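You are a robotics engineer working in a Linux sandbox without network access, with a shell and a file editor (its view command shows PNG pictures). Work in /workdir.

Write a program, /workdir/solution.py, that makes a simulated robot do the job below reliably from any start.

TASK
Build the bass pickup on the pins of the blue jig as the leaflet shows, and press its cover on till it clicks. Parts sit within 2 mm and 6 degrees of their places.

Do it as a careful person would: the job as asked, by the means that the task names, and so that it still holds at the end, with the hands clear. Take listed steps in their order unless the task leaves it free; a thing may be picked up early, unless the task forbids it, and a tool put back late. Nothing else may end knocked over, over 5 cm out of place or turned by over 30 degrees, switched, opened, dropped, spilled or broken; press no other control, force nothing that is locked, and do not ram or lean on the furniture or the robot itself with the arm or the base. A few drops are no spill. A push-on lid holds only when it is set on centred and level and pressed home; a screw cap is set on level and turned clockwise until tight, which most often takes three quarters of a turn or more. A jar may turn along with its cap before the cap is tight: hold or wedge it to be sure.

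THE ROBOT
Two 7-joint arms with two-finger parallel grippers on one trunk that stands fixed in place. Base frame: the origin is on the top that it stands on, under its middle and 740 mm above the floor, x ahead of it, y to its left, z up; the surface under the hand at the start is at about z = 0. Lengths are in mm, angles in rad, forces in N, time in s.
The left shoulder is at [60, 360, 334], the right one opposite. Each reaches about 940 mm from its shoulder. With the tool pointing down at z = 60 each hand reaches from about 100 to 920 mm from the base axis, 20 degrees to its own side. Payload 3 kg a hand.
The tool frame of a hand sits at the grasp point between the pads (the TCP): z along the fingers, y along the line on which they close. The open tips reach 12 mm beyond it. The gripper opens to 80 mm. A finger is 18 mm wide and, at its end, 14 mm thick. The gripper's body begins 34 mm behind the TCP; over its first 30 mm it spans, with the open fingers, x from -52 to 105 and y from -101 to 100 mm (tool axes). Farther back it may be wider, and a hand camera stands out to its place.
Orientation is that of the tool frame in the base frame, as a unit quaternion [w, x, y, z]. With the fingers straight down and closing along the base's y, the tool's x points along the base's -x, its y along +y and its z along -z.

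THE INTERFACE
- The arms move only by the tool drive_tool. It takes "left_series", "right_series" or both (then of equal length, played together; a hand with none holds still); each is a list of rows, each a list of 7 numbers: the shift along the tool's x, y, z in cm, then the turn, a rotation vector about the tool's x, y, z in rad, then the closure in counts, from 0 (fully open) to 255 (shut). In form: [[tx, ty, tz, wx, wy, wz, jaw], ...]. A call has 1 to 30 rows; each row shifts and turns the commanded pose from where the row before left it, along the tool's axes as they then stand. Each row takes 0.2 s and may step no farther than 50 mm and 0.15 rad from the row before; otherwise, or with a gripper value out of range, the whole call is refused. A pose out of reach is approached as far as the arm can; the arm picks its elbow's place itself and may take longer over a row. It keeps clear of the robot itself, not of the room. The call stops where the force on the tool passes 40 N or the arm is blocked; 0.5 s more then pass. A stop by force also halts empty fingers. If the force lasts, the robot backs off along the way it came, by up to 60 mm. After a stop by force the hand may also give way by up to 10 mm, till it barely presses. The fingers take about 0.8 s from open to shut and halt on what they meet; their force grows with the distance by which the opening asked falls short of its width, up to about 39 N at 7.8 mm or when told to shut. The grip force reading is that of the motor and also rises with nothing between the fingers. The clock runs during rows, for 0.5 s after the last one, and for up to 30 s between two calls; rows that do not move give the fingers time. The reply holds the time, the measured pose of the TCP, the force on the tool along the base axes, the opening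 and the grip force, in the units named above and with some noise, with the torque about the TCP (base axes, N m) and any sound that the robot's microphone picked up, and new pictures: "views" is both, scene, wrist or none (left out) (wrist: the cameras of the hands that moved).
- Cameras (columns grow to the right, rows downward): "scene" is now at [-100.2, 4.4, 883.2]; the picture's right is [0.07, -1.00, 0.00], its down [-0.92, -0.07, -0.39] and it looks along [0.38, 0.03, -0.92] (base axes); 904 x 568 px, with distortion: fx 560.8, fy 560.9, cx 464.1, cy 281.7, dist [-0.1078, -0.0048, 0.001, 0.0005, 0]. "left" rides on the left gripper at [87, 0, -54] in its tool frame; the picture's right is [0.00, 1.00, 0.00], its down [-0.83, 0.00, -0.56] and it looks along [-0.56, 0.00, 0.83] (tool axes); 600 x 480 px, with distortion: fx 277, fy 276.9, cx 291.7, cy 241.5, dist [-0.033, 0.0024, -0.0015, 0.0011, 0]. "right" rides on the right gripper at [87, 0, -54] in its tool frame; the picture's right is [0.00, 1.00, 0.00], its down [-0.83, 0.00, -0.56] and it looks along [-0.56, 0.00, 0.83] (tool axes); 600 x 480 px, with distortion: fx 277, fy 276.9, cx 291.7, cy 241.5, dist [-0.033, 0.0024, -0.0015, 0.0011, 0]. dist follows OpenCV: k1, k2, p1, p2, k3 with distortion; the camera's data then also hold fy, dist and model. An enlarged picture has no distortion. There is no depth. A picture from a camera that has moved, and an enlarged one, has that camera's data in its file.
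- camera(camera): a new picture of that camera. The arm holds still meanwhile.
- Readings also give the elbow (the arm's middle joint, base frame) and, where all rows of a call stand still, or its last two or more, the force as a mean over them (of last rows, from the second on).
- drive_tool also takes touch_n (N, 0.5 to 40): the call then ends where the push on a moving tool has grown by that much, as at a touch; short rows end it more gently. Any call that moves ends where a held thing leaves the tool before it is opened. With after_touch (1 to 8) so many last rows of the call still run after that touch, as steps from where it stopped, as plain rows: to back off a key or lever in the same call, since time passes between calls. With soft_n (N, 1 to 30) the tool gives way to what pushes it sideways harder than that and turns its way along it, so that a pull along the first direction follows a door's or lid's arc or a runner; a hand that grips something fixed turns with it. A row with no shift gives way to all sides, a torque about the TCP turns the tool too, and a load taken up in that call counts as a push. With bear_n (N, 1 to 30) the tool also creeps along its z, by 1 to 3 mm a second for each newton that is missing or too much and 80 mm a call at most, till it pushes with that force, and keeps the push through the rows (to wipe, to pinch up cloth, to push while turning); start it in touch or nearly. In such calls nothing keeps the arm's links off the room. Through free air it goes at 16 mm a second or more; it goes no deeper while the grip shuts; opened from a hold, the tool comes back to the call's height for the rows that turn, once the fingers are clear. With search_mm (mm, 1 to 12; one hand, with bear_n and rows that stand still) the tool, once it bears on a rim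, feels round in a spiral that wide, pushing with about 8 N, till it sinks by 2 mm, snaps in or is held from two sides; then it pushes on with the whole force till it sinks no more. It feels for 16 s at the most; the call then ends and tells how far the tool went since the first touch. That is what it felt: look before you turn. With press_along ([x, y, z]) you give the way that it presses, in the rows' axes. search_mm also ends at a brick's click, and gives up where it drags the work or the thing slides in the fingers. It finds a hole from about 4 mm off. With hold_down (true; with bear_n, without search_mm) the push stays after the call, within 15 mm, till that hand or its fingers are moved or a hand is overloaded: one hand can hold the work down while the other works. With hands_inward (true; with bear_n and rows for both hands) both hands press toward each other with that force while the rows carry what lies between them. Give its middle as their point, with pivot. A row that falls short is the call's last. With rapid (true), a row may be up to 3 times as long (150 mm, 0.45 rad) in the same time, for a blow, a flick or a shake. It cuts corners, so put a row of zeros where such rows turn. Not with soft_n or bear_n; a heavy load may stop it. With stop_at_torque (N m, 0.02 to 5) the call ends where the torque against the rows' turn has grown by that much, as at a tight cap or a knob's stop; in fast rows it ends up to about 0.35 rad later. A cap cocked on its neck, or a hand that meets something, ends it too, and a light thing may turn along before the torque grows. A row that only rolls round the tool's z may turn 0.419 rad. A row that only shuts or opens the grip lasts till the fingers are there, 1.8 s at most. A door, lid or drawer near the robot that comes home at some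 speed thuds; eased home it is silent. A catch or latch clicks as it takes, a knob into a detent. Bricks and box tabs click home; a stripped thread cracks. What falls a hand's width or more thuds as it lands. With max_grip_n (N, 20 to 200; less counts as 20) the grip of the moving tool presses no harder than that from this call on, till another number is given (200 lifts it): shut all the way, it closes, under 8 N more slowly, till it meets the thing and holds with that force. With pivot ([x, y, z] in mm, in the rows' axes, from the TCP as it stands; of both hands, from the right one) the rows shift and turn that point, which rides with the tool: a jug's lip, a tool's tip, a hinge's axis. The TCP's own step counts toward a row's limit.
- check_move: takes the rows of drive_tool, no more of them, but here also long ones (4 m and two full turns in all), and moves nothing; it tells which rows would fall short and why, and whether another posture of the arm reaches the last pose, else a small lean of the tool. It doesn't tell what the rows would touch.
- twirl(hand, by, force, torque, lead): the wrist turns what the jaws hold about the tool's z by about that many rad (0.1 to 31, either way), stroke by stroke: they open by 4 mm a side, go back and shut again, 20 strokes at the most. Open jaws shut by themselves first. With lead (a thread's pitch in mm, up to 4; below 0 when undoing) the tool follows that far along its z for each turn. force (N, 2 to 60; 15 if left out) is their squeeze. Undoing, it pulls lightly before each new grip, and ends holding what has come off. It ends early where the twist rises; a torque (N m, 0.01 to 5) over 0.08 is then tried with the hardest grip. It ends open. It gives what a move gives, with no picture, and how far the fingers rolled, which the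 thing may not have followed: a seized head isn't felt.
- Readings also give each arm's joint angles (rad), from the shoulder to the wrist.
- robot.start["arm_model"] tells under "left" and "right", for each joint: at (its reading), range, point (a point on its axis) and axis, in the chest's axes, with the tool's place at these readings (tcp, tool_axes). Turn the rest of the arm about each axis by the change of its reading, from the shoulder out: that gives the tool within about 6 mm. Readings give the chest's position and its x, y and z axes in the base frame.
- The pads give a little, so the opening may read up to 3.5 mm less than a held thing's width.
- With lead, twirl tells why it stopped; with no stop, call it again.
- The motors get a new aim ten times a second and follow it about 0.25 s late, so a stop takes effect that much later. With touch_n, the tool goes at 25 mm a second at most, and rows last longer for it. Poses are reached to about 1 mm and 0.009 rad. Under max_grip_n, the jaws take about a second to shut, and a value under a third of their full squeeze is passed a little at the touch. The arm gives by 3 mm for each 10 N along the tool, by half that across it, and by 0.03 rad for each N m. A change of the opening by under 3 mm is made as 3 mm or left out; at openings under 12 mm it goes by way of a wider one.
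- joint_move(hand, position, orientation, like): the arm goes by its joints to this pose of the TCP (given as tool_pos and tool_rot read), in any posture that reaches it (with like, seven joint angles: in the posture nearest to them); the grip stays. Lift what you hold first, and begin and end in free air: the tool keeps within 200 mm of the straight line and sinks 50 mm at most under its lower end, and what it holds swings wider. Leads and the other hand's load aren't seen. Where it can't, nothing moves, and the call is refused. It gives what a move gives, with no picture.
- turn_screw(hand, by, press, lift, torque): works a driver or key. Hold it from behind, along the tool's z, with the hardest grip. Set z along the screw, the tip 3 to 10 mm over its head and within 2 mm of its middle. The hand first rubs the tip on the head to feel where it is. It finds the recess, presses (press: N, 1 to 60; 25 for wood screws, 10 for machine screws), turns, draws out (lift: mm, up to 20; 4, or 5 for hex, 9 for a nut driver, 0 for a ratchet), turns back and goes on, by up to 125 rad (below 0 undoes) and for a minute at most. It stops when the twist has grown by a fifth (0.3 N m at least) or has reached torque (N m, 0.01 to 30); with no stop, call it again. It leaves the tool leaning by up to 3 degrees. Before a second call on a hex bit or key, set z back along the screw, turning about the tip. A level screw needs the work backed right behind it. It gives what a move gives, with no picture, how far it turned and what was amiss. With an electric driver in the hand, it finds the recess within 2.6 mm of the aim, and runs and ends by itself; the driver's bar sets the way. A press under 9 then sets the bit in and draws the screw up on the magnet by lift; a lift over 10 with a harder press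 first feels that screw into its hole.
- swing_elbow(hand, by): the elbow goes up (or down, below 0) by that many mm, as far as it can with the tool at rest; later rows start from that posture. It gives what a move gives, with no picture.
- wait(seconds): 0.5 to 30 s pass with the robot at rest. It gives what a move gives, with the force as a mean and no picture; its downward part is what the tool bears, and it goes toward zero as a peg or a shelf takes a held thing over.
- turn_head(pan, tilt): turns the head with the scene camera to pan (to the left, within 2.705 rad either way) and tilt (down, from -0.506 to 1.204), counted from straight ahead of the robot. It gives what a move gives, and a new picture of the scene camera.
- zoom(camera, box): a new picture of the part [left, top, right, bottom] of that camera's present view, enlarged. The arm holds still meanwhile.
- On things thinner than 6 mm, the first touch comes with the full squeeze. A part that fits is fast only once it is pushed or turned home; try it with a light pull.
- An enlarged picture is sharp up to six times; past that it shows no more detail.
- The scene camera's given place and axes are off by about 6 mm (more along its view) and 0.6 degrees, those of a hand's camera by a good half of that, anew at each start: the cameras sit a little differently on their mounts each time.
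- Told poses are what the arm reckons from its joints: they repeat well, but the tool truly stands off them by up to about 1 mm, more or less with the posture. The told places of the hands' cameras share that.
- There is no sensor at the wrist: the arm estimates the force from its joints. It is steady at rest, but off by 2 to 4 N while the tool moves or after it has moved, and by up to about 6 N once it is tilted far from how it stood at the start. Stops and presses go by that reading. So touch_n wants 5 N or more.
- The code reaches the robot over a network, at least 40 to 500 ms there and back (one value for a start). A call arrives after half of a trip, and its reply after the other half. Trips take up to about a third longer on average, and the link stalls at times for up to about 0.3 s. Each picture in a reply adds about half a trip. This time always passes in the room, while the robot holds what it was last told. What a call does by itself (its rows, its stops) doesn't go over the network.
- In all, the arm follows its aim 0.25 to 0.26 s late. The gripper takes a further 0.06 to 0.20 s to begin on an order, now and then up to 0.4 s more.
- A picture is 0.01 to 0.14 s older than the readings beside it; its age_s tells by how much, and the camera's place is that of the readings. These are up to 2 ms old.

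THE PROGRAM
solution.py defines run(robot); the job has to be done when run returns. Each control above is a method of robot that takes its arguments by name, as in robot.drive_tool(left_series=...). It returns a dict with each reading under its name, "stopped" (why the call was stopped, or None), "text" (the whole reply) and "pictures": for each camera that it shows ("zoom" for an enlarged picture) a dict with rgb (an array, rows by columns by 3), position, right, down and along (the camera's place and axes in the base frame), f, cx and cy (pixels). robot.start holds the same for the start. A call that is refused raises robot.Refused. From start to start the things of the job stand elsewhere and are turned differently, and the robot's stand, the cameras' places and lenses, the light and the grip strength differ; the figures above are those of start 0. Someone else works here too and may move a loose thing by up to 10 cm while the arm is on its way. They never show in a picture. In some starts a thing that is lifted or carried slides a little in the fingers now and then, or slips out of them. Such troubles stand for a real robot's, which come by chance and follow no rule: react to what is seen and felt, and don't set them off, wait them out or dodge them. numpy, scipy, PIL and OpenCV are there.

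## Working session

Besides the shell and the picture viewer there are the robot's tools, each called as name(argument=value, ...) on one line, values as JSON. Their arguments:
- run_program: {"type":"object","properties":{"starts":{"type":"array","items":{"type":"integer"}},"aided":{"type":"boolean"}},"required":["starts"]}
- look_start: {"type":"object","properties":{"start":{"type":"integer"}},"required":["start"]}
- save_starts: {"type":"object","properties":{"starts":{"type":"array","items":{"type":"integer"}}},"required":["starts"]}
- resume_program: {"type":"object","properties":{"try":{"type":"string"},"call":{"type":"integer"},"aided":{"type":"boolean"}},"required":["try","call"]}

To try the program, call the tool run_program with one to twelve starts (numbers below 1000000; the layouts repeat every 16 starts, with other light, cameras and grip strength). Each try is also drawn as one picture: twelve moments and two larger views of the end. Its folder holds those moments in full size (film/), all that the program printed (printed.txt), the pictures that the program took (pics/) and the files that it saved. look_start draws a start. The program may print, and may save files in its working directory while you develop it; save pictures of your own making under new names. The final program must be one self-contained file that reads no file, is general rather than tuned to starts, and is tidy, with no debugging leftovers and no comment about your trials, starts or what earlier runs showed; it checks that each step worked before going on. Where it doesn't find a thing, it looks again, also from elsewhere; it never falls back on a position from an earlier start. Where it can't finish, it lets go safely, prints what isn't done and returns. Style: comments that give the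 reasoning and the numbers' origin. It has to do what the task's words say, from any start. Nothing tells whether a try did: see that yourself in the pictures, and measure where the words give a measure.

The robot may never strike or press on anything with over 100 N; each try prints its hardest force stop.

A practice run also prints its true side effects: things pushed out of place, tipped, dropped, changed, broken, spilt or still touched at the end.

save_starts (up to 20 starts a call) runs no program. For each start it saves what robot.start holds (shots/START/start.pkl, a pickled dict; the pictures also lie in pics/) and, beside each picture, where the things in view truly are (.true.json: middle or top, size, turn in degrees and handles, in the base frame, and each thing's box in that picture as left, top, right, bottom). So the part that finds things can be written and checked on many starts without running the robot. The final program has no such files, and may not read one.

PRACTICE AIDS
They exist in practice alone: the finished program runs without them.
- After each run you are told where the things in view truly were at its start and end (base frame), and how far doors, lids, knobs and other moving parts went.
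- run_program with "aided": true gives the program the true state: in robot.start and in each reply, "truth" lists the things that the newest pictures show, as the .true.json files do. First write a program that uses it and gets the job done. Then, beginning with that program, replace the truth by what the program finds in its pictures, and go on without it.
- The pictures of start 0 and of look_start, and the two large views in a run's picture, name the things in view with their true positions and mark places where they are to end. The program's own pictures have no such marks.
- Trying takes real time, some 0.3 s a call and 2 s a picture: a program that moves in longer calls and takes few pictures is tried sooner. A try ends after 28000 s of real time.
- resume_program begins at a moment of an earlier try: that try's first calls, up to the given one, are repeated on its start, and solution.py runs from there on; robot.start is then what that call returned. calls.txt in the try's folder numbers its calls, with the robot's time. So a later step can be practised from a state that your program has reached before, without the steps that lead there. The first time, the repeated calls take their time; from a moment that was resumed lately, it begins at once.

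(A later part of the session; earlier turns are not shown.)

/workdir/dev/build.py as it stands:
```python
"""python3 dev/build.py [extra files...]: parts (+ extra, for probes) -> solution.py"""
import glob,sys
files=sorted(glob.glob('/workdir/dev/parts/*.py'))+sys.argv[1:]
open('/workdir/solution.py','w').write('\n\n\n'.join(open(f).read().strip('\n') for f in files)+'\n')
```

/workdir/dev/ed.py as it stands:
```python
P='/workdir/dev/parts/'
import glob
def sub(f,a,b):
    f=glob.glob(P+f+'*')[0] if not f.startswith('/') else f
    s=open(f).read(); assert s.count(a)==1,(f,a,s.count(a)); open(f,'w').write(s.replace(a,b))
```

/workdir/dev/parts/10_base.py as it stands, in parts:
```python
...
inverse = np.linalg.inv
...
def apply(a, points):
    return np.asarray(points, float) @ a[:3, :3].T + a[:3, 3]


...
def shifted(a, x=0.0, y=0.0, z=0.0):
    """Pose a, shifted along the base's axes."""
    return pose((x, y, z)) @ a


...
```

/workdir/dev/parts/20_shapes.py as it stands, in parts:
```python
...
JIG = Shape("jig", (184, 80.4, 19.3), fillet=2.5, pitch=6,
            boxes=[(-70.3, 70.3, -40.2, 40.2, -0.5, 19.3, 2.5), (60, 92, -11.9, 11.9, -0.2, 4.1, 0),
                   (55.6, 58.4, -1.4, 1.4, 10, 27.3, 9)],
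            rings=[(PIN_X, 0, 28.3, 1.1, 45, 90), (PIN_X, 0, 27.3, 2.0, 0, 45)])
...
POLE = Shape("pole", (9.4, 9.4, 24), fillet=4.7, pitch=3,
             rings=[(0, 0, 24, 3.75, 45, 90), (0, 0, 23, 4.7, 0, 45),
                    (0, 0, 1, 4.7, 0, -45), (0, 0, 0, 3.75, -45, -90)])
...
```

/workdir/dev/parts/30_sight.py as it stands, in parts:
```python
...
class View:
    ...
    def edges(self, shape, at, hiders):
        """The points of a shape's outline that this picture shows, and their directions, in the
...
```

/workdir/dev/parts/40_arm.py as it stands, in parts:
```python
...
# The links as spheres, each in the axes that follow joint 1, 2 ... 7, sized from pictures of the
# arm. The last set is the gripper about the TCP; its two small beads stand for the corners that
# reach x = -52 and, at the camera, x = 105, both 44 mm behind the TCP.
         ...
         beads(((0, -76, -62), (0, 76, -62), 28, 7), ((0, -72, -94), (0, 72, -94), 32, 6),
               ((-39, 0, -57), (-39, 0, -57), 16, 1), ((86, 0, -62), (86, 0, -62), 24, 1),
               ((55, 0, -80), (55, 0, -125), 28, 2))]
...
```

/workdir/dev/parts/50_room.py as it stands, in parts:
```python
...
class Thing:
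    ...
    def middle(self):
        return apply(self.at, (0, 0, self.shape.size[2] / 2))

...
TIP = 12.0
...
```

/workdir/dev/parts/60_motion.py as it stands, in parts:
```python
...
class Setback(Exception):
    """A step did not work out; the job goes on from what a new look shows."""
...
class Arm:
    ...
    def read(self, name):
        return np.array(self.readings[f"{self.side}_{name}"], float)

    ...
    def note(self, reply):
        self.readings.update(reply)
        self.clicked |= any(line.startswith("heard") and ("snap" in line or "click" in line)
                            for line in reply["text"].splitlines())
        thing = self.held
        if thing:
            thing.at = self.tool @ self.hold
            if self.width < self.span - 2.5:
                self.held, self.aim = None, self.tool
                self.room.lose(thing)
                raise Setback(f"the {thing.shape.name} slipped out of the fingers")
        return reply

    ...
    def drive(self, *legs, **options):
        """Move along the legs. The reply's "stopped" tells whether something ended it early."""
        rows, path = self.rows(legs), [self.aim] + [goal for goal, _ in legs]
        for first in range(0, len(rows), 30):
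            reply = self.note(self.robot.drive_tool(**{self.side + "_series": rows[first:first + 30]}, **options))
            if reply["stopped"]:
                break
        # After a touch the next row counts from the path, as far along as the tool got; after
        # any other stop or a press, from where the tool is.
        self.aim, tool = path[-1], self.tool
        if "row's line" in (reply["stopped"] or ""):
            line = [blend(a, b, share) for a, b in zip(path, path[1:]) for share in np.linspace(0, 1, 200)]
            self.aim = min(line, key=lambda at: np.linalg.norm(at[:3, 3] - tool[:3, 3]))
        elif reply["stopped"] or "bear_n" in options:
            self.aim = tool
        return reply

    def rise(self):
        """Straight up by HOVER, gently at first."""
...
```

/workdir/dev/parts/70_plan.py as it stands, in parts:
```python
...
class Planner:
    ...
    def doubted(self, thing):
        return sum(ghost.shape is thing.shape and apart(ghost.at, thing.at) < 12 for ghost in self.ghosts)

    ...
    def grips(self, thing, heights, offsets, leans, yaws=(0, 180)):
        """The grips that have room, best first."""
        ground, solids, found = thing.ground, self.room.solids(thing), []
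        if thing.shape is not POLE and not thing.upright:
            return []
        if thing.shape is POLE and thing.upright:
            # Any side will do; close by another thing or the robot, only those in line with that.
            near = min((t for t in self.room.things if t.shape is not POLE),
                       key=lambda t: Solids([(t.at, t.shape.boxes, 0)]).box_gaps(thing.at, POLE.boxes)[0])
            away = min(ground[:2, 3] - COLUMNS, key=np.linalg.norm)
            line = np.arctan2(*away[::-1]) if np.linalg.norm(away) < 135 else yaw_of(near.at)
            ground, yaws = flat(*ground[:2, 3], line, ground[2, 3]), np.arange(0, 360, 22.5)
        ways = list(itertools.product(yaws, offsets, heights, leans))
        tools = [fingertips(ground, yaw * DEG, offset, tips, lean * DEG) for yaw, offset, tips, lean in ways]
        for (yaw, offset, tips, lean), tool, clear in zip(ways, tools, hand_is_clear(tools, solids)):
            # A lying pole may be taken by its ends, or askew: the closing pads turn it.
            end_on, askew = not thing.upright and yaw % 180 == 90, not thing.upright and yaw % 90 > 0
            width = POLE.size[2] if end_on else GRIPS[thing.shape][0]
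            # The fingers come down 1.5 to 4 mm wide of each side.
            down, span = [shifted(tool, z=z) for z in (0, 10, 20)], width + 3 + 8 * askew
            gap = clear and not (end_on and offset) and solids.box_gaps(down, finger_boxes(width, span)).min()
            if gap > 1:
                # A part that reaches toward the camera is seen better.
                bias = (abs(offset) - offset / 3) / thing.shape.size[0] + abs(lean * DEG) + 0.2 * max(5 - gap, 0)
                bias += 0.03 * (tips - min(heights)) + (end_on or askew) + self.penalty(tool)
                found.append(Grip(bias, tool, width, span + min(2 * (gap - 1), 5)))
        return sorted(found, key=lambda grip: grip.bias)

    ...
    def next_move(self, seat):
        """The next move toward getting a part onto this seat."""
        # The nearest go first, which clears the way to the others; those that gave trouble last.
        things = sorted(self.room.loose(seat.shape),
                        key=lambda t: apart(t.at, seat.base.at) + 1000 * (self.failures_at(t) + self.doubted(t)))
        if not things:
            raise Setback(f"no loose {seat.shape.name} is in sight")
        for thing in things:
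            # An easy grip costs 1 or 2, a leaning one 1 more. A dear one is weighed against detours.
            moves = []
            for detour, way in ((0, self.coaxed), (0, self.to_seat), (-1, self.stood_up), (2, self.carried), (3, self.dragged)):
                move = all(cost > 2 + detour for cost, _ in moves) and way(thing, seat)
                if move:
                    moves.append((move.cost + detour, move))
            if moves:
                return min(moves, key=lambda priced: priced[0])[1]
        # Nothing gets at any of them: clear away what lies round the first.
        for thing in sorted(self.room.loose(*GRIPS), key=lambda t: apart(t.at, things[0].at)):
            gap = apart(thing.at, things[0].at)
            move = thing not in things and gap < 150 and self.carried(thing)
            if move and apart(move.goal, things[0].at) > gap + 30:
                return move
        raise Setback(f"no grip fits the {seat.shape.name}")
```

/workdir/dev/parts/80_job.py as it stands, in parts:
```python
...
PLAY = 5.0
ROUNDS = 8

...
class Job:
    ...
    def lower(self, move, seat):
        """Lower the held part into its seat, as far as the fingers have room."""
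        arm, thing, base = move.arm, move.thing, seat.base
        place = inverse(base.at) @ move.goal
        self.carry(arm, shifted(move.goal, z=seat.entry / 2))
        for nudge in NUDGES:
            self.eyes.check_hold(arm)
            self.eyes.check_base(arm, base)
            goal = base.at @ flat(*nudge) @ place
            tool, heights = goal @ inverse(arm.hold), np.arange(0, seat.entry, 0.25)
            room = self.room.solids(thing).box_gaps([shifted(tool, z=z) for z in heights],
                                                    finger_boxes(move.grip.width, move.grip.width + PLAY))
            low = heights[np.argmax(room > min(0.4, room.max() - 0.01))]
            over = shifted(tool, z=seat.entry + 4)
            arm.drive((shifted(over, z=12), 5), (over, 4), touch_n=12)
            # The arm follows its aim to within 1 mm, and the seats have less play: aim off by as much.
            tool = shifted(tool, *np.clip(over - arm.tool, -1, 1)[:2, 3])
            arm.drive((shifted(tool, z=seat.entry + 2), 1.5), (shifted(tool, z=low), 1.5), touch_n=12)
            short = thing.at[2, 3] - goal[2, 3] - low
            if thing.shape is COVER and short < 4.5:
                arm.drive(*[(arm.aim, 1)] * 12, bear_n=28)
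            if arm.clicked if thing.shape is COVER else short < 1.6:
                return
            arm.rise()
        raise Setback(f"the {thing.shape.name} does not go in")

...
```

```bash
cd /workdir; python3 - <<'E'
exec(open('/workdir/dev/ed.py').read())
sub('60','''            if self.width < self.span - 2.5:
''','''            if self.width < self.span - 2.5 or "left the tool" in (reply["stopped"] or ""):
''')
sub('60','''            self.aim = tool
        return reply
''','''            self.aim = tool
        # The robot may report a slip only in the call after the one in which the fingers showed it.
        return self.drive(*legs, **options) if "left the tool" in (reply["stopped"] or "") else reply
''')
sub('40','''((-39, 0, -57), (-39, 0, -57), 16, 1)''','''((-39, -12, -57), (-39, 12, -57), 16, 2)''')
sub('40','''its two small beads stand for''','''its small beads stand for''')
sub('70','''            # The fingers come down 1.5 to 4 mm wide of each side.
''','''            if thing.shape is POLE and thing.upright:
                # 5 mm of its axis have to lie between the pads, 1.5 mm in from their edges.
                x, _, z = apply(inverse(tool) @ ground, np.outer(np.arange(0.8, 23), (0, 0, 1))).T
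                clear &= ((abs(x) < 7.5) & (z < TIP - 1.5)).sum() >= 5
            # The fingers come down 1.5 to 4 mm wide of each side.
''')
sub('80','''            arm.drive((shifted(over, z=12), 5), (over, 4), touch_n=12)
            # The arm follows its aim to within 1 mm, and the seats have less play: aim off by as much.
            tool = shifted(tool, *np.clip(over - arm.tool, -1, 1)[:2, 3])
''','''            if arm.drive((shifted(over, z=12), 5), (over, 4), touch_n=12)["stopped"]:
                raise Setback(f"something is in the way of the {thing.shape.name}")
            # The arm follows its aim to about 1 mm, and the seats have less play: aim off by as much.
            tool = shifted(tool, *np.clip(over - arm.tool, -2, 2)[:2, 3])
''')
sub('80','ROUNDS = 8','ROUNDS = 12')
sub('70','''        if not things:
            raise Setback(f"no loose {seat.shape.name} is in sight")
''','''        if not things:
            raise Setback(f"no loose {seat.shape.name} is in sight")
        # One that has fallen on the jig is in the way of the others.
        things = [t for t in things if t.perched and t.middle[2] > JIG.size[2] and not self.doubted(t)] or things
''')
E
cat dev/s5.py | head -40; OMP_NUM_THREADS=1 timeout 550 python3 dev/s5.py 16 17 18 19 20 21 22 23 > /tmp/s5a.txt 2>&1 &
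OMP_NUM_THREADS=1 timeout 550 python3 dev/s5.py 24 25 26 27 28 29 30 31 > /tmp/s5b.txt 2>&1; wait; cat /tmp/s5a.txt /tmp/s5b.txt | cut -c1-200 | tail -40
```

```text
__n=__name__; __name__='x'
exec(open('/workdir/dev/s4.py').read())
import os
class FakeRobot:
    def __init__(s,rd): s.start=rd
def world(n):
    f='/workdir/dev/cache%d.pkl'%n
    if not os.path.exists(f):
        M=make(n); F=M.find({**COUNTS,POLE:8},[]); T=[t for t in truth(n) if t['name'] in NAMES]
        off=np.median([min((f.middle[:2]-t['centre'][:2] for t in T if NAMES[t['name']] is f.shape),key=np.linalg.norm) for f in F if f.shape not in(JIG,BLOCK,POLE)],0)
        D=flat(*-off); things=[]
        for t in T: things.append((NAMES[t['name']].name,flat(*t['centre'][:2],t['yaw']*DEG)@(lying(POLE) if t['tilt']>45 else LEVEL)))
        for t in F:
            t.at=D@t.at
            if not t.upright and t.support>.43 and t.middle[0]>20 and abs(t.middle[1])<380:
                for i,(nm,a) in enumerate(things):
                    if nm=='pole' and np.hypot(*(Thing(POLE,a).middle-t.middle)[:2])<10: things[i]=('pole',flat(*Thing(POLE,a).middle[:2],yaw_of(t.ground))@lying(POLE))
            if t.upright and t.support>.6 and abs(t.middle[1])<450 and not any(nm==t.shape.name and np.hypot(*(Thing(t.shape,a).middle-t.middle)[:2])<12 for nm,a in things) and not (t.shape is POLE and t.middle[1]>300): things.append((t.shape.name,flat(*t.at[:2,3],yaw_of(t.at))))
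        if not any(nm=='block' for nm,_ in things): things.append(('block',flat(F[0].at[0,3]-90,F[0].at[1,3]-160,np.pi/2)))
        fx=[(D@a,b,d) for a,b,d in M.fixtures()]
        ok=cv2.erode(np.uint8(M.bare),np.ones((15,15)))[::16,::16]>0
        pickle.dump((things,fx,M.places[::16,::16][ok][:,:2]-off,log(n)['rd']),open(f,'wb'))
    things,fx,spots,rd=pickle.load(open(f,'rb'))
    SH={s.name:s for s in COUNTS}
    room=Room(); room.fixtures=fx; room.things=[Thing(SH[nm],a) for nm,a in things]
    arms=[Arm(FakeRobot(rd),s,room,dict(rd)) for s in('left','right')]; arms[0].other,arms[1].other=arms[1],arms[0]
    P=Planner(room,arms); P.spots=spots
    return room,arms,P
def seats(jig):
    plate=yield Seat(PLATE,jig,(0,0,19.3),9,4,[-38])
    for s in SIDES: yield Seat(SPACER,plate,(0,s*20.95,1.9),12.5,3.6,[0,20,-20])
    yield Seat(MAGNET,plate,(0,0,1.9),12.5,5,[0,20,-20])
    c1=yield Seat(COIL,plate,(0,-12.2,9.8),4.6,6,[0,19,-19])
    c2=yield Seat(COIL,plate,(0,12.2,9.8),13,10,[0,19,-19])
    for c in(c1,c2):
        for x in POLE_XS: yield Seat(POLE,c,(x,0,-5),18,17,GRIPS[POLE][1])
    yield Seat(COVER,plate,(0,0,1.9),27,8,[0])
def lean_of(T): return np.arcsin(T[2,0])/DEG
if __n=='__main__':
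  for n in map(int,sys.argv[1:]):
     <magnet [ 159. -475.]: carry right lean 45 cost 3.2 to [310. -70.] tilt 0 1s> yaw 180 fix 331 near [(23, 'block'), (42, 'pole')] mL1.1 cR0.8 cL1.1 
     <pole [ 282. -398.]: carry left lean -0 cost 4.4 to [310.  74.] tilt 0 4s> yaw -158 fix 238 near [(13, 'jig'), (24, 'baseplate')] pR0.7 pR7.7 pR0.7 
     <pole [ 149. -413.]: carry right lean 60 cost 5.2 to [310. -70.] tilt 0 1s> yaw -144 fix 371 near [(106, 'block'), (145, 'jig')] 
     <pole [ 539. -664.]: carry right lean 45 cost 2.4 to [ 262. -118.] tilt 0 2s> yaw 141 fix 7 near [(235, 'jig'), (247, 'block')] pL0.8 pR1.1 pR0.9 pR1.1 pL0.9 
     <cover [ 476. -203.]: DRAG z12 right lean -0 cost 2.2 to [ 421. -202.] tilt 0 1s> yaw -91 fix 18 near [(109, 'jig'), (133, 'baseplate')] cR0.7
7 11s bR1.3 sL0.8 
     <spacer [ 488. -123.]: DRAG z7 left lean -8 cost 1.2 to [ 449. -116.] tilt 0 0s> yaw -100 fix 39 near [(25, 'magnet'), (70, 'coil')] sR0.7 
     <magnet [ 481. -236.]: carry right lean 51 cost 2.6 to [159.  68.] tilt 0 0s> yaw 98 fix 55 near [(130, 'pole'), (132, 'pole')] mR1.8 cL0.7 cL1.5 pR0.7 pL0.8 pL0.8 pR0.8 pL0.8 pL0.9 pL1.9 pL2.4 c
8 13s bR1.4 sR1.3 
     <spacer [ 459. -272.]: carry right lean -0 cost 1.4 to [210. -18.] tilt 0 1s> yaw -75 fix 57 near [(61, 'pole'), (81, 'jig')] sL0.8 mL2.7 cL0.7 cL0.8 pL2.0 pL0.8 pR0.7 pL0.8 pL0.9 pL0.9 
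     <pole [ 123. -105.] LYING: carry right lean 51 cost 2.9 to [234. -66.] tilt 6 0s> yaw 18 fix 395 near [(139, 'block'), (164, 'jig')] pL0.8 pL0.9 
     <cover [474.  37.]: DRAG z7 left lean -8 cost 1.6 to [434.  41.] tilt 0 1s> yaw -96 fix 26 near [(65, 'jig'), (85, 'baseplate')] cL0.7
9 16s bR1.4 sR0.8 
     <spacer [ 494. -172.]: DRAG z8 right lean -16 cost 1.8 to [ 441. -188.] tilt 0 0s> yaw -73 fix 16 near [(110, 'jig'), (113, 'pole')] sR0.8 mL0.9 cL0.9 cL0.7 pR1.4 pL1.0 pL0.7 pL0.8 pL0.8 pL0.8 pR
     <pole [ 202. -320.]: carry left lean -28 cost 2.3 to [298. 127.] tilt 0 2s> yaw 141 fix 254 near [(55, 'block'), (246, 'jig')] pR0.8 cR0.8
10 17s bR1.4 
     <spacer [ 481. -177.]: DRAG z6 right lean -0 cost 1.0 to [ 443. -190.] tilt 0 0s> yaw -71 fix 35 near [(28, 'cover'), (67, 'spacer')] sL0.8 sL0.8 
     <magnet [ 245. -390.]: DRAG z9 left lean -25 cost 2.7 to [ 269. -383.] tilt 0 1s> yaw -74 fix 158 near [(86, 'block'), (100, 'pole')] mL3.6 cL0.7 cR0.8 pR0.8 pL0.8 pL1.2 pL0.8 
     <pole [111. -46.]: carry left lean -28 cost 2.3 to [291. 117.] tilt 0 2s> yaw 0 fix 424 near [(125, 'block'), (184, 'jig')] pR0.8 pL0.8 
     <pole [ 149. -258.]: carry right lean 55 cost 2.9 to [243. -51.] tilt 0 2s> yaw 121 fix 328 near [(62, 'block'), (227, 'jig')] pL0.8 pR0.6 cR0.7
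11 12s bR1.3 sL1.1 sL0.9 
     <magnet [  71. -124.]: carry left lean 30 cost 2.4 to [175. 157.] tilt 0 1s> yaw -174 fix 365 near [(51, 'block'), (109, 'pole')] mR0.9 cR0.8 cR0.8 pL1.6 pL0.7 pR1.0 pL0.8 pL1.3 pL0.8 pL0.8 pR1.1
     <cover [403. -12.]: DRAG z6 right lean -0 cost 0.7 to [378. -14.] tilt 0 1s> yaw 94 fix 45 near [(40, 'jig'), (52, 'baseplate')] cR1.3
12 14s bL1.4 sR2.2 sR1.2 mL0.8 cL1.2 cL0.8 pR1.8 pL0.9 
     <pole [ 223. -353.]: carry left lean -28 cost 2.5 to [303.  81.] tilt 0 2s> yaw -45 fix 299 near [(64, 'block'), (68, 'jig')] 
     <pole [ 426. -169.] LYING: carry right lean -0 cost 0.9 to [273. -97.] tilt 90 2s> yaw -7 fix 94 near [(41, 'cover'), (70, 'jig')] pR2.1 
     <pole [279. -87.] LYING: carry right lean 51 cost 2.8 to [279. -87.] tilt 6 0s> yaw 60 fix 239 near [(82, 'cover'), (120, 'jig')] pL0.8 pL1.1 
     <<no loose pole is in sight 0s>> 
     <<no loose pole is in sight 0s>> 
     <<no loose pole is in sight 0s>> cL0.7
13 15s bL1.4 sL0.9 sL0.9 
     <magnet [ 55. -94.]: carry left lean 15 cost 4.0 to [322.  82.] tilt 0 1s> yaw -76 fix 411 near [(1, 'pole'), (61, 'pole')] mL0.9 cL0.8 cL1.2 pL0.8 pL1.0 pL0.9 pL1.1 pL2.1 pL1.3 
     <pole [ 294. -339.] LYING: carry left lean 15 cost 1.6 to [292.  92.] tilt 90 1s> yaw -3 fix 174 near [(41, 'block'), (134, 'jig')] 
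     <pole [298.  82.] LYING: carry left lean 51 cost 2.6 to [298.  82.] tilt 6 0s> yaw -60 fix 171 near [(62, 'cover'), (84, 'jig')] pL1.2 
     <pole [  40. -114.] LYING: carry left lean 55 cost 5.7 to [288.  88.] tilt 90 1s> yaw 16 fix 430 near [(156, 'block'), (171, 'cover')] 
     <pole [298.  82.] LYING: carry left lean 51 cost 2.7 to [298.  82.] tilt 6 0s> yaw -30 fix 167 near [(58, 'cover'), (87, 'jig')] pL1.2 cL2.5
14 10s bR1.3 sR0.7 sL0.8 mL1.5 cL0.8 cR0.8 pR0.7 pR0.7 pR1.5 pL0.8 pL0.9 pR0.7 pL3.1 pL0.9 cR0.8
15 12s bR1.4 
     <spacer [473. -43.]: DRAG z6 right lean -0 cost 0.7 to [448. -45.] tilt 0 0s> yaw -86 fix 60 near [(58, 'coil'), (68, 'pole')] sR0.7 sL0.8 mL2.2 cL0.7 cR0.8 pR0.7 pR1.1 pR0.8 pL0.8 
     <pole [131.  16.]: carry right lean -28 cost 2.3 to [ 331. -110.] tilt 0 2s> yaw 8 fix 398 near [(116, 'block'), (164, 'jig')] pL0.8 pL0.8 pL1.1 pL1.3 cL0.7
```

```bash
cd /workdir; grep -c "<<" /tmp/s5a.txt /tmp/s5b.txt; python3 dev/build.py dev/spy.py
```

```text
/tmp/s5a.txt:1
/tmp/s5b.txt:3
```

run_program(starts=[64,65,66,67,68,69,70,71,72,73,74,75], aided=true)

```text
start 64: the program ran to its end; ended at 803 s after 759 calls; force stops 1, the hardest at 40 N; side effects: none; picture: runs/032_start64/film.png
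truly, at the start (base frame, mm): brass baseplate middle [264.0, 72.0, 7.0], turned 60.0 degrees; ceramic bar magnet middle [493.0, -178.0, 4.0], turned -86.0 degrees; maple spacer middle [318.0, -162.0, 4.0], turned -101.0 degrees; wound coil middle [197.0, -49.0, 7.0], turned 169.0 degrees; maple spacer middle [438.0, -168.0, 4.0], turned -89.0 degrees; wound coil middle [317.0, 223.0, 7.0], turned -108.0 degrees; steel pole piece middle [236.0, -90.0, 12.0], turned 108.0 degrees; steel pole piece middle [416.0, -55.0, 12.0], turned 31.0 degrees; steel pole piece middle [78.0, -246.0, 12.0], turned -119.0 degrees; steel pole piece middle [432.0, -101.0, 12.0], turned -77.0 degrees; steel pole piece middle [103.0, -172.0, 12.0], turned 13.0 degrees; steel pole piece middle [354.0, -158.0, 12.0], turned -111.0 degrees; steel pole piece middle [294.0, -34.0, 12.0], turned 142.0 degrees; steel pole piece middle [427.0, -274.0, 12.0], turned -46.0 degrees; cream pickup cover middle [430.0, 185.0, 12.0], turned -66.0 degrees; bass pickup leaflet middle [623.0, -24.0, 133.0], turned -88.0 degrees
truly, at the end (base frame, mm): brass baseplate middle [340.0, -8.0, 27.0], turned 90.0 degrees; maple spacer middle [361.0, -7.0, 26.0], turned -90.0 degrees; wound coil middle [353.0, -7.0, 37.0], turned 91.0 degrees; maple spacer middle [320.0, -8.0, 26.0], turned -90.0 degrees; wound coil middle [329.0, -8.0, 37.0], turned -90.0 degrees; steel pole piece middle [352.0, 22.0, 37.0], turned 133.0 degrees; steel pole piece middle [353.0, -17.0, 37.0], turned -36.0 degrees; steel pole piece middle [78.0, -246.0, 12.0], turned -119.0 degrees; steel pole piece middle [353.0, 2.0, 37.0], turned -138.0 degrees; steel pole piece middle [329.0, -37.0, 37.0], turned 60.0 degrees; steel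 pole piece middle [328.0, 1.0, 37.0], turned -135.0 degrees; steel pole piece middle [353.0, -36.0, 37.0], turned -130.0 degrees; steel pole piece middle [328.0, -18.0, 37.0], turned -68.0 degrees; cream pickup cover middle [430.0, 185.0, 12.0], turned -66.0 degrees; ukulele neck leaflet middle [627.0, 448.0, 133.0], turned -90.0 degrees
[32] fitting the baseplate: the baseplate is not where it was seen
[313] fitting the pole: the pole slipped out of the fingers
[387] fitting the pole: the robot finds no way there
[434] fitting the pole: the robot finds no way there
[455] fitting the pole: the robot finds no way there
[476] fitting the pole: the robot finds no way there
[497] fitting the pole: the robot finds no way there
[518] fitting the pole: the robot finds no way there
[539] fitting the pole: the robot finds no way there
[560] fitting the pole: the robot finds no way there
[581] fitting the pole: the robot finds no way there
[602] fitting the pole: the robot finds no way there
[623] fitting the pole: the robot finds no way there
[644] fitting the pole: the robot finds no way there
[665] fitting the pole: the robot finds no way there
[665] not done: fitting the pole, and the steps after it

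start 65: the program ran to its end; ended at 593 s after 415 calls; force stops 0; side effects: none; picture: runs/032_start65/film.png
truly, at the start (base frame, mm): brass baseplate middle [223.0, 66.0, 7.0], turned -1.0 degrees; ceramic bar magnet middle [445.0, 38.0, 4.0], turned -166.0 degrees; maple spacer middle [510.0, -105.0, 4.0], turned -88.0 degrees; wound coil middle [143.0, -90.0, 7.0], turned 159.0 degrees; maple spacer middle [397.0, -213.0, 4.0], turned -80.0 degrees; wound coil middle [328.0, 192.0, 7.0], turned -107.0 degrees; steel pole piece middle [330.0, -245.0, 12.0], turned 11.0 degrees; steel pole piece middle [297.0, -336.0, 12.0], turned -115.0 degrees; steel pole piece middle [342.0, -160.0, 12.0], turned -123.0 degrees; steel pole piece middle [500.0, -282.0, 12.0], turned 53.0 degrees; steel pole piece middle [214.0, -51.0, 12.0], turned 23.0 degrees; steel pole piece middle [227.0, -90.0, 12.0], turned -49.0 degrees; steel pole piece middle [407.0, -65.0, 12.0], turned -150.0 degrees; steel pole piece middle [227.0, -302.0, 12.0], turned -37.0 degrees; cream pickup cover middle [462.0, 162.0, 12.0], turned -84.0 degrees; bass pickup leaflet middle [633.0, -38.0, 133.0], turned -89.0 degrees
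truly, at the end (base frame, mm): brass baseplate middle [340.0, -7.0, 27.0], turned -90.0 degrees; ceramic bar magnet middle [340.0, -7.0, 26.0], turned -90.0 degrees; maple spacer middle [361.0, -7.0, 26.0], turned -90.0 degrees; wound coil middle [328.0, -8.0, 37.0], turned -89.0 degrees; maple spacer middle [319.0, -8.0, 26.0], turned -90.0 degrees; wound coil middle [352.0, -8.0, 37.0], turned 91.0 degrees; steel pole piece middle [329.0, -36.0, 37.0], turned 77.0 degrees; steel pole piece middle [328.0, 21.0, 37.0], turned -70.0 degrees; steel pole piece middle [352.0, 20.0, 37.0], turned 169.0 degrees; steel pole piece middle [329.0, 1.0, 37.0], turned -14.0 degrees; steel pole piece middle [352.0, -18.0, 37.0], turned -21.0 degrees; steel pole piece middle [352.0, 1.0, 37.0], turned -91.0 degrees; steel pole piece middle [352.0, -36.0, 37.0], turned -79.0 degrees; steel pole piece middle [328.0, -17.0, 37.0], turned 14.0 degrees; cream pickup cover middle [340.0, -7.0, 34.0], turned -90.0 degrees; ukulele neck leaflet middle [627.0, 448.0, 133.0], turned -90.0 degrees
[411] the pickup is built and its cover has clicked

start 66: the program ran to its end; ended at 700 s after 419 calls; force stops 0; side effects: none; picture: runs/032_start66/film.png
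truly, at the start (base frame, mm): brass baseplate middle [146.0, -77.0, 7.0], turned 10.0 degrees; ceramic bar magnet middle [360.0, 67.0, 4.0], turned 49.0 degrees; maple spacer middle [285.0, -265.0, 4.0], turned -107.0 degrees; wound coil middle [240.0, 155.0, 7.0], turned 82.0 degrees; maple spacer middle [346.0, -268.0, 4.0], turned -92.0 degrees; wound coil middle [357.0, -149.0, 7.0], turned -11.0 degrees; steel pole piece middle [221.0, 53.0, 12.0], turned 110.0 degrees; steel pole piece middle [353.0, -69.0, 12.0], turned 177.0 degrees; steel pole piece middle [109.0, -176.0, 12.0], turned -151.0 degrees; steel pole piece middle [219.0, -144.0, 12.0], turned -16.0 degrees; steel pole piece middle [420.0, -31.0, 12.0], turned -65.0 degrees; steel pole piece middle [384.0, -27.0, 12.0], turned 145.0 degrees; steel pole piece middle [400.0, -305.0, 12.0], turned -56.0 degrees; cream pickup cover middle [158.0, 166.0, 12.0], turned -110.0 degrees; bass pickup leaflet middle [547.0, -80.0, 133.0], turned -90.0 degrees; ukulele neck leaflet middle [577.0, 398.0, 133.0], turned -90.0 degrees
truly, at the end (base frame, mm): brass baseplate middle [290.0, -57.0, 27.0], turned 90.0 degrees; wound coil middle [277.0, -57.0, 37.0], turned 90.0 degrees; wound coil middle [302.0, -58.0, 37.0], turned -91.0 degrees; steel pole piece middle [277.0, -86.0, 37.0], turned 179.0 degrees; steel pole piece middle [301.0, -86.0, 37.0], turned 87.0 degrees; steel pole piece middle [277.0, -48.0, 37.0], turned -169.0 degrees; steel pole piece middle [302.0, -29.0, 37.0], turned 73.0 degrees; steel pole piece middle [278.0, -67.0, 37.0], turned 138.0 degrees; steel pole piece middle [302.0, -49.0, 37.0], turned -160.0 degrees; steel pole piece middle [301.0, -67.0, 37.0], turned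 55.0 degrees; steel pole piece middle [277.0, -29.0, 37.0], turned -130.0 degrees; cream pickup cover middle [290.0, -57.0, 34.0], turned -90.0 degrees; ukulele neck leaflet middle [577.0, 398.0, 133.0], turned -90.0 degrees
[415] the pickup is built and its cover has clicked

start 67: the program ran to its end; ended at 637 s after 434 calls; force stops 0; side effects: none; picture: runs/032_start67/film.png
truly, at the start (base frame, mm): brass baseplate middle [170.0, 111.0, 7.0], turned -179.0 degrees; ceramic bar magnet middle [395.0, -127.0, 4.0], turned -154.0 degrees; maple spacer middle [282.0, -224.0, 4.0], turned -125.0 degrees; wound coil middle [286.0, 117.0, 7.0], turned -94.0 degrees; maple spacer middle [379.0, -278.0, 4.0], turned -100.0 degrees; wound coil middle [345.0, 11.0, 7.0], turned -81.0 degrees; steel pole piece middle [330.0, -293.0, 12.0], turned -167.0 degrees; steel pole piece middle [449.0, -270.0, 12.0], turned -132.0 degrees; steel pole piece middle [373.0, -219.0, 5.0], turned -101.0 degrees; steel pole piece middle [236.0, -95.0, 12.0], turned 93.0 degrees; steel pole piece middle [388.0, -25.0, 12.0], turned 135.0 degrees; steel pole piece middle [212.0, 29.0, 12.0], turned -126.0 degrees; cream pickup cover middle [394.0, 170.0, 12.0], turned 98.0 degrees; ukulele neck leaflet middle [577.0, 398.0, 133.0], turned -90.0 degrees; bass pickup leaflet middle [580.0, -83.0, 133.0], turned -89.0 degrees; pole block middle [202.0, -242.0, 7.0], turned -90.0 degrees
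truly, at the end (base frame, mm): brass baseplate middle [290.0, -58.0, 27.0], turned 90.0 degrees; wound coil middle [277.0, -58.0, 37.0], turned -89.0 degrees; wound coil middle [302.0, -57.0, 37.0], turned -90.0 degrees; steel pole piece middle [278.0, -86.0, 37.0], turned -15.0 degrees; steel pole piece middle [278.0, -48.0, 37.0], turned 130.0 degrees; steel pole piece middle [278.0, -29.0, 37.0], turned -44.0 degrees; steel pole piece middle [278.0, -67.0, 37.0], turned -107.0 degrees; steel pole piece middle [302.0, -86.0, 37.0], turned 3.0 degrees; steel pole piece middle [302.0, -67.0, 37.0], turned 45.0 degrees; steel pole piece middle [303.0, -28.0, 37.0], turned -122.0 degrees; steel pole piece middle [302.0, -48.0, 37.0], turned 148.0 degrees; cream pickup cover middle [290.0, -58.0, 34.0], turned 90.0 degrees; ukulele neck leaflet middle [577.0, 398.0, 133.0], turned -90.0 degrees
[430] the pickup is built and its cover has clicked

start 68: the program ran to its end; ended at 691 s after 460 calls; force stops 0; side effects: none; picture: runs/032_start68/film.png
truly, at the start (base frame, mm): brass baseplate middle [268.0, 78.0, 7.0], turned 151.0 degrees; ceramic bar magnet middle [490.0, -251.0, 4.0], turned -88.0 degrees; maple spacer middle [372.0, -252.0, 4.0], turned -61.0 degrees; wound coil middle [461.0, 147.0, 7.0], turned -80.0 degrees; maple spacer middle [430.0, -277.0, 4.0], turned -109.0 degrees; wound coil middle [425.0, -76.0, 7.0], turned 4.0 degrees; steel pole piece middle [127.0, -199.0, 12.0], turned 144.0 degrees; steel pole piece middle [312.0, -275.0, 12.0], turned 159.0 degrees; steel pole piece middle [403.0, -162.0, 12.0], turned -95.0 degrees; steel pole piece middle [64.0, -166.0, 12.0], turned -71.0 degrees; steel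 pole piece middle [319.0, -305.0, 12.0], turned 46.0 degrees; steel pole piece middle [189.0, -113.0, 12.0], turned 110.0 degrees; steel pole piece middle [409.0, -15.0, 12.0], turned 102.0 degrees; steel pole piece middle [429.0, -197.0, 12.0], turned -124.0 degrees; cream pickup cover middle [257.0, -136.0, 12.0], turned -108.0 degrees; ukulele neck leaflet middle [627.0, 348.0, 133.0], turned -90.0 degrees
truly, at the end (base frame, mm): brass baseplate middle [340.0, -108.0, 27.0], turned -90.0 degrees; wound coil middle [328.0, -108.0, 37.0], turned -89.0 degrees; wound coil middle [352.0, -108.0, 37.0], turned -89.0 degrees; steel pole piece middle [328.0, -99.0, 37.0], turned 167.0 degrees; steel pole piece middle [328.0, -136.0, 37.0], turned 73.0 degrees; steel pole piece middle [353.0, -137.0, 37.0], turned -162.0 degrees; steel pole piece middle [327.0, -79.0, 37.0], turned 150.0 degrees; steel pole piece middle [328.0, -118.0, 37.0], turned 110.0 degrees; steel pole piece middle [352.0, -79.0, 37.0], turned 44.0 degrees; steel pole piece middle [353.0, -118.0, 37.0], turned 12.0 degrees; steel pole piece middle [352.0, -99.0, 37.0], turned 169.0 degrees; cream pickup cover middle [340.0, -108.0, 34.0], turned -90.0 degrees; ukulele neck leaflet middle [627.0, 348.0, 133.0], turned -90.0 degrees; bass pickup leaflet middle [633.0, -153.0, 133.0], turned -89.0 degrees
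[456] the pickup is built and its cover has clicked

start 69: the program ran to its end; ended at 966 s after 705 calls; force stops 0; side effects: none; picture: runs/032_start69/film.png
truly, at the start (base frame, mm): brass baseplate middle [287.0, 203.0, 7.0], turned -80.0 degrees; ceramic bar magnet middle [385.0, -306.0, 4.0], turned -134.0 degrees; maple spacer middle [415.0, -144.0, 4.0], turned -88.0 degrees; wound coil middle [395.0, 207.0, 7.0], turned 134.0 degrees; maple spacer middle [457.0, -216.0, 4.0], turned -70.0 degrees; wound coil middle [143.0, -42.0, 7.0], turned 177.0 degrees; steel pole piece middle [258.0, -79.0, 12.0], turned -39.0 degrees; steel pole piece middle [205.0, -325.0, 12.0], turned 107.0 degrees; steel pole piece middle [260.0, -23.0, 12.0], turned -117.0 degrees; steel pole piece middle [155.0, -127.0, 12.0], turned -67.0 degrees; steel pole piece middle [217.0, -7.0, 12.0], turned -31.0 degrees; steel pole piece middle [474.0, -57.0, 12.0], turned 134.0 degrees; steel pole piece middle [359.0, -167.0, 12.0], turned 2.0 degrees; steel pole piece middle [479.0, -85.0, 12.0], turned -35.0 degrees; cream pickup cover middle [442.0, 62.0, 12.0], turned 154.0 degrees; ukulele neck leaflet middle [627.0, 448.0, 133.0], turned -90.0 degrees
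truly, at the end (base frame, mm): brass baseplate middle [340.0, -8.0, 27.0], turned -90.0 degrees; ceramic bar magnet middle [339.0, -8.0, 26.0], turned -90.0 degrees; wound coil middle [327.0, -8.0, 37.0], turned 90.0 degrees; wound coil middle [352.0, -8.0, 37.0], turned -90.0 degrees; steel pole piece middle [352.0, -18.0, 37.0], turned -107.0 degrees; steel pole piece middle [327.0, 21.0, 37.0], turned -10.0 degrees; steel pole piece middle [353.0, -37.0, 37.0], turned 170.0 degrees; steel pole piece middle [327.0, 1.0, 37.0], turned 1.0 degrees; steel pole piece middle [352.0, 20.0, 37.0], turned 59.0 degrees; steel pole piece middle [352.0, 1.0, 37.0], turned 46.0 degrees; steel pole piece middle [327.0, -37.0, 37.0], turned 70.0 degrees; steel pole piece middle [327.0, -18.0, 37.0], turned 34.0 degrees; cream pickup cover middle [340.0, -8.0, 34.0], turned -90.0 degrees; ukulele neck leaflet middle [627.0, 448.0, 133.0], turned -90.0 degrees
[129] fitting the magnet: the magnet slipped out of the fingers
[172] fitting the magnet: the magnet is not where it was seen
[236] fitting the magnet: the magnet is not where it was seen
[338] fitting the magnet: the fingers closed to 7.1 mm, which is not the magnet
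[701] the pickup is built and its cover has clicked

start 70: the program ran to its end; ended at 925 s after 547 calls; force stops 0; side effects: none; picture: runs/032_start70/film.png
truly, at the start (base frame, mm): brass baseplate middle [384.0, -269.0, 7.0], turned 97.0 degrees; ceramic bar magnet middle [159.0, -475.0, 4.0], turned 180.0 degrees; maple spacer middle [338.0, -562.0, 4.0], turned -81.0 degrees; wound coil middle [246.0, -198.0, 7.0], turned 74.0 degrees; maple spacer middle [405.0, -602.0, 4.0], turned -120.0 degrees; wound coil middle [460.0, -435.0, 7.0], turned -6.0 degrees; steel pole piece middle [217.0, -733.0, 12.0], turned 131.0 degrees; steel pole piece middle [462.0, -392.0, 12.0], turned -20.0 degrees; steel pole piece middle [491.0, -522.0, 12.0], turned -156.0 degrees; steel pole piece middle [216.0, -697.0, 12.0], turned 124.0 degrees; steel pole piece middle [149.0, -413.0, 12.0], turned -144.0 degrees; steel pole piece middle [539.0, -664.0, 12.0], turned 141.0 degrees; steel pole piece middle [282.0, -398.0, 12.0], turned -158.0 degrees; steel pole piece middle [239.0, -434.0, 12.0], turned -170.0 degrees; cream pickup cover middle [476.0, -203.0, 12.0], turned -91.0 degrees; ukulele neck leaflet middle [627.0, 48.0, 133.0], turned -90.0 degrees
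truly, at the end (base frame, mm): brass baseplate middle [341.0, -408.0, 27.0], turned 90.0 degrees; wound coil middle [329.0, -408.0, 37.0], turned 90.0 degrees; maple spacer middle [320.0, -408.0, 26.0], turned 90.0 degrees; wound coil middle [353.0, -408.0, 37.0], turned -89.0 degrees; steel pole piece middle [329.0, -437.0, 37.0], turned 107.0 degrees; steel pole piece middle [354.0, -436.0, 37.0], turned -157.0 degrees; steel pole piece middle [353.0, -399.0, 37.0], turned 136.0 degrees; steel pole piece middle [353.0, -379.0, 37.0], turned 125.0 degrees; steel pole piece middle [329.0, -418.0, 37.0], turned 72.0 degrees; steel pole piece middle [329.0, -399.0, 37.0], turned -41.0 degrees; steel pole piece middle [354.0, -418.0, 37.0], turned -44.0 degrees; cream pickup cover middle [476.0, -203.0, 12.0], turned -91.0 degrees; bass pickup leaflet middle [625.0, -403.0, 133.0], turned -88.0 degrees; polish spray middle [575.0, 428.0, 51.0], turned -90.0 degrees; wax tin middle [490.0, 343.0, 20.0], turned -90.0 degrees; lemon oil middle [575.0, 338.0, 38.0], turned -90.0 degrees
[533] fitting the pole: no grip fits the pole
[543] not done: DEV no grip fits the pole, and the steps after it

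start 71: the program ran to its end; ended at 618 s after 436 calls; force stops 0; side effects: none; picture: runs/032_start71/film.png
truly, at the start (base frame, mm): brass baseplate middle [226.0, 120.0, 7.0], turned -137.0 degrees; ceramic bar magnet middle [481.0, -236.0, 4.0], turned 98.0 degrees; maple spacer middle [382.0, -170.0, 4.0], turned -61.0 degrees; wound coil middle [175.0, -67.0, 7.0], turned -133.0 degrees; maple spacer middle [488.0, -123.0, 4.0], turned -100.0 degrees; wound coil middle [430.0, 19.0, 7.0], turned 92.0 degrees; steel pole piece middle [315.0, 118.0, 12.0], turned -143.0 degrees; steel pole piece middle [138.0, -141.0, 12.0], turned -144.0 degrees; steel pole piece middle [332.0, -158.0, 12.0], turned -34.0 degrees; steel pole piece middle [254.0, -78.0, 12.0], turned 150.0 degrees; steel pole piece middle [403.0, -71.0, 12.0], turned 140.0 degrees; steel pole piece middle [176.0, -143.0, 12.0], turned 9.0 degrees; steel pole piece middle [265.0, -20.0, 12.0], turned 163.0 degrees; steel pole piece middle [229.0, -314.0, 12.0], turned -13.0 degrees; cream pickup cover middle [371.0, 223.0, 12.0], turned 51.0 degrees; bass pickup leaflet middle [631.0, -12.0, 133.0], turned -90.0 degrees
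truly, at the end (base frame, mm): brass baseplate middle [340.0, -7.0, 27.0], turned -90.0 degrees; wound coil middle [327.0, -7.0, 37.0], turned -90.0 degrees; maple spacer middle [319.0, -7.0, 26.0], turned -90.0 degrees; wound coil middle [351.0, -7.0, 37.0], turned 90.0 degrees; steel pole piece middle [351.0, 22.0, 37.0], turned -140.0 degrees; steel pole piece middle [327.0, 2.0, 37.0], turned -131.0 degrees; steel pole piece middle [327.0, -36.0, 37.0], turned -36.0 degrees; steel pole piece middle [351.0, 3.0, 37.0], turned 79.0 degrees; steel pole piece middle [351.0, -35.0, 37.0], turned -153.0 degrees; steel pole piece middle [327.0, -17.0, 37.0], turned -42.0 degrees; steel pole piece middle [351.0, -16.0, 37.0], turned 100.0 degrees; steel pole piece middle [327.0, 21.0, 37.0], turned 75.0 degrees; cream pickup cover middle [340.0, -7.0, 34.0], turned 90.0 degrees; ukulele neck leaflet middle [627.0, 448.0, 133.0], turned -90.0 degrees
[166] fitting the coil: the fingers closed to 0.0 mm, which is not the coil
[432] the pickup is built and its cover has clicked

start 72: the program ran to its end; ended at 602 s after 438 calls; force stops 0; side effects: none; picture: runs/032_start72/film.png
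truly, at the start (base frame, mm): brass baseplate middle [218.0, 100.0, 7.0], turned -136.0 degrees; ceramic bar magnet middle [98.0, -159.0, 4.0], turned 92.0 degrees; maple spacer middle [458.0, -158.0, 4.0], turned -73.0 degrees; wound coil middle [329.0, 85.0, 7.0], turned -81.0 degrees; maple spacer middle [459.0, -272.0, 4.0], turned -75.0 degrees; wound coil middle [398.0, 33.0, 7.0], turned -98.0 degrees; steel pole piece middle [275.0, -118.0, 12.0], turned -78.0 degrees; steel pole piece middle [123.0, -105.0, 5.0], turned 115.0 degrees; steel pole piece middle [343.0, -232.0, 12.0], turned 35.0 degrees; steel pole piece middle [222.0, -121.0, 12.0], turned 49.0 degrees; steel pole piece middle [408.0, -173.0, 12.0], turned 4.0 degrees; steel pole piece middle [339.0, -346.0, 12.0], turned -91.0 degrees; steel pole piece middle [294.0, -157.0, 12.0], turned 107.0 degrees; steel pole piece middle [185.0, -152.0, 12.0], turned -165.0 degrees; cream pickup cover middle [474.0, 37.0, 12.0], turned -96.0 degrees; bass pickup leaflet middle [627.0, -107.0, 133.0], turned -90.0 degrees
truly, at the end (base frame, mm): brass baseplate middle [340.0, -108.0, 27.0], turned 90.0 degrees; wound coil middle [329.0, -108.0, 37.0], turned -89.0 degrees; wound coil middle [353.0, -108.0, 37.0], turned -90.0 degrees; steel pole piece middle [352.0, -117.0, 37.0], turned -166.0 degrees; steel pole piece middle [329.0, -99.0, 37.0], turned 45.0 degrees; steel pole piece middle [353.0, -80.0, 37.0], turned -32.0 degrees; steel pole piece middle [329.0, -137.0, 37.0], turned 136.0 degrees; steel pole piece middle [352.0, -99.0, 37.0], turned -63.0 degrees; steel pole piece middle [328.0, -79.0, 37.0], turned -19.0 degrees; steel pole piece middle [352.0, -136.0, 37.0], turned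 18.0 degrees; steel pole piece middle [329.0, -118.0, 37.0], turned 134.0 degrees; cream pickup cover middle [340.0, -108.0, 34.0], turned -89.0 degrees; ukulele neck leaflet middle [627.0, 348.0, 133.0], turned -90.0 degrees
[434] the pickup is built and its cover has clicked

start 73: the program ran to its end; ended at 813 s after 429 calls; force stops 1, the hardest at 40 N; side effects: none; picture: runs/032_start73/film.png
truly, at the start (base frame, mm): brass baseplate middle [208.0, 207.0, 7.0], turned -9.0 degrees; ceramic bar magnet middle [307.0, -307.0, 4.0], turned -164.0 degrees; maple spacer middle [494.0, -172.0, 4.0], turned -73.0 degrees; wound coil middle [461.0, 79.0, 7.0], turned -15.0 degrees; maple spacer middle [419.0, -166.0, 4.0], turned -75.0 degrees; wound coil middle [230.0, -50.0, 7.0], turned -172.0 degrees; steel pole piece middle [218.0, -3.0, 12.0], turned 173.0 degrees; steel pole piece middle [202.0, -320.0, 12.0], turned 141.0 degrees; steel pole piece middle [412.0, 27.0, 12.0], turned -105.0 degrees; steel pole piece middle [357.0, -126.0, 12.0], turned -20.0 degrees; steel pole piece middle [365.0, -262.0, 12.0], turned -23.0 degrees; cream pickup cover middle [384.0, 216.0, 12.0], turned 139.0 degrees; bass pickup leaflet middle [633.0, -50.0, 133.0], turned -92.0 degrees; ukulele neck leaflet middle [627.0, 448.0, 133.0], turned -90.0 degrees; pole block middle [252.0, -193.0, 7.0], turned -90.0 degrees
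truly, at the end (base frame, mm): brass baseplate middle [340.0, -7.0, 27.0], turned -90.0 degrees; wound coil middle [327.0, -8.0, 37.0], turned 91.0 degrees; wound coil middle [352.0, -7.0, 37.0], turned -90.0 degrees; steel pole piece middle [327.0, -37.0, 37.0], turned -100.0 degrees; steel pole piece middle [327.0, 21.0, 37.0], turned 26.0 degrees; steel pole piece middle [352.0, -17.0, 37.0], turned -18.0 degrees; steel pole piece middle [351.0, 2.0, 37.0], turned 165.0 degrees; steel pole piece middle [352.0, 21.0, 37.0], turned 73.0 degrees; steel pole piece middle [352.0, -36.0, 37.0], turned 42.0 degrees; steel pole piece middle [327.0, 2.0, 37.0], turned -55.0 degrees; steel pole piece middle [327.0, -17.0, 37.0], turned -75.0 degrees; cream pickup cover middle [340.0, -7.0, 34.0], turned -90.0 degrees; ukulele neck leaflet middle [627.0, 448.0, 133.0], turned -90.0 degrees
[424] the pickup is built and its cover has clicked

start 74: the program ran to its end; ended at 794 s after 521 calls; force stops 0; side effects: none; picture: runs/032_start74/film.png
truly, at the start (base frame, mm): brass baseplate middle [209.0, 121.0, 7.0], turned 69.0 degrees; ceramic bar magnet middle [245.0, -390.0, 4.0], turned -74.0 degrees; maple spacer middle [481.0, -177.0, 4.0], turned -71.0 degrees; wound coil middle [342.0, 181.0, 7.0], turned -83.0 degrees; maple spacer middle [409.0, -223.0, 4.0], turned -83.0 degrees; wound coil middle [443.0, 115.0, 7.0], turned 6.0 degrees; steel pole piece middle [273.0, 6.0, 12.0], turned 135.0 degrees; steel pole piece middle [187.0, -40.0, 12.0], turned -98.0 degrees; steel pole piece middle [470.0, -348.0, 12.0], turned -169.0 degrees; steel pole piece middle [311.0, -264.0, 12.0], turned -111.0 degrees; steel pole piece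 middle [262.0, -89.0, 12.0], turned 7.0 degrees; steel pole piece middle [115.0, -50.0, 12.0], turned -118.0 degrees; steel pole piece middle [149.0, -258.0, 12.0], turned 121.0 degrees; steel pole piece middle [310.0, -208.0, 12.0], turned 178.0 degrees; cream pickup cover middle [435.0, -74.0, 12.0], turned -6.0 degrees; bass pickup leaflet middle [633.0, -6.0, 133.0], turned -92.0 degrees
truly, at the end (base frame, mm): brass baseplate middle [340.0, -7.0, 27.0], turned 90.0 degrees; wound coil middle [328.0, -7.0, 37.0], turned -90.0 degrees; wound coil middle [353.0, -6.0, 37.0], turned 90.0 degrees; steel pole piece middle [353.0, -34.0, 37.0], turned 46.0 degrees; steel pole piece middle [353.0, 4.0, 37.0], turned -121.0 degrees; steel pole piece middle [328.0, 22.0, 37.0], turned -79.0 degrees; steel pole piece middle [328.0, -17.0, 37.0], turned -69.0 degrees; steel pole piece middle [353.0, -16.0, 37.0], turned 29.0 degrees; steel pole piece middle [328.0, -35.0, 37.0], turned -74.0 degrees; steel pole piece middle [328.0, 2.0, 37.0], turned 73.0 degrees; steel pole piece middle [353.0, 22.0, 37.0], turned -115.0 degrees; cream pickup cover middle [340.0, -7.0, 34.0], turned 90.0 degrees; ukulele neck leaflet middle [627.0, 448.0, 133.0], turned -90.0 degrees
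[391] fitting the pole: the pole slipped out of the fingers
[518] the pickup is built and its cover has clicked

start 75: the program ran to its end; ended at 560 s after 405 calls; force stops 0; side effects: none; picture: runs/032_start75/film.png
truly, at the start (base frame, mm): brass baseplate middle [177.0, 94.0, 7.0], turned -20.0 degrees; ceramic bar magnet middle [71.0, -124.0, 4.0], turned -174.0 degrees; maple spacer middle [351.0, -139.0, 4.0], turned -90.0 degrees; wound coil middle [287.0, 255.0, 7.0], turned -109.0 degrees; maple spacer middle [325.0, -130.0, 4.0], turned -90.0 degrees; wound coil middle [358.0, 238.0, 7.0], turned -88.0 degrees; steel pole piece middle [264.0, -207.0, 12.0], turned 80.0 degrees; steel pole piece middle [227.0, -51.0, 12.0], turned -91.0 degrees; steel pole piece middle [298.0, -153.0, 12.0], turned 160.0 degrees; steel pole piece middle [324.0, -34.0, 12.0], turned 116.0 degrees; steel pole piece middle [374.0, 125.0, 12.0], turned 48.0 degrees; steel pole piece middle [391.0, -202.0, 12.0], turned -19.0 degrees; steel pole piece middle [170.0, -12.0, 12.0], turned -86.0 degrees; steel pole piece middle [192.0, 20.0, 12.0], turned 162.0 degrees; cream pickup cover middle [403.0, -12.0, 12.0], turned 94.0 degrees; ukulele neck leaflet middle [577.0, 498.0, 133.0], turned -90.0 degrees
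truly, at the end (base frame, mm): brass baseplate middle [290.0, 43.0, 27.0], turned -90.0 degrees; wound coil middle [278.0, 43.0, 37.0], turned 90.0 degrees; wound coil middle [303.0, 43.0, 37.0], turned -90.0 degrees; steel pole piece middle [278.0, 52.0, 37.0], turned 148.0 degrees; steel pole piece middle [303.0, 71.0, 37.0], turned -70.0 degrees; steel pole piece middle [278.0, 33.0, 37.0], turned -132.0 degrees; steel pole piece middle [303.0, 14.0, 37.0], turned 115.0 degrees; steel pole piece middle [303.0, 33.0, 37.0], turned 115.0 degrees; steel pole piece middle [278.0, 72.0, 37.0], turned 20.0 degrees; steel pole piece middle [278.0, 14.0, 37.0], turned 27.0 degrees; steel pole piece middle [303.0, 52.0, 37.0], turned -108.0 degrees; cream pickup cover middle [290.0, 43.0, 34.0], turned 90.0 degrees; ukulele neck leaflet middle [577.0, 498.0, 133.0], turned -90.0 degrees
[401] the pickup is built and its cover has clicked
```

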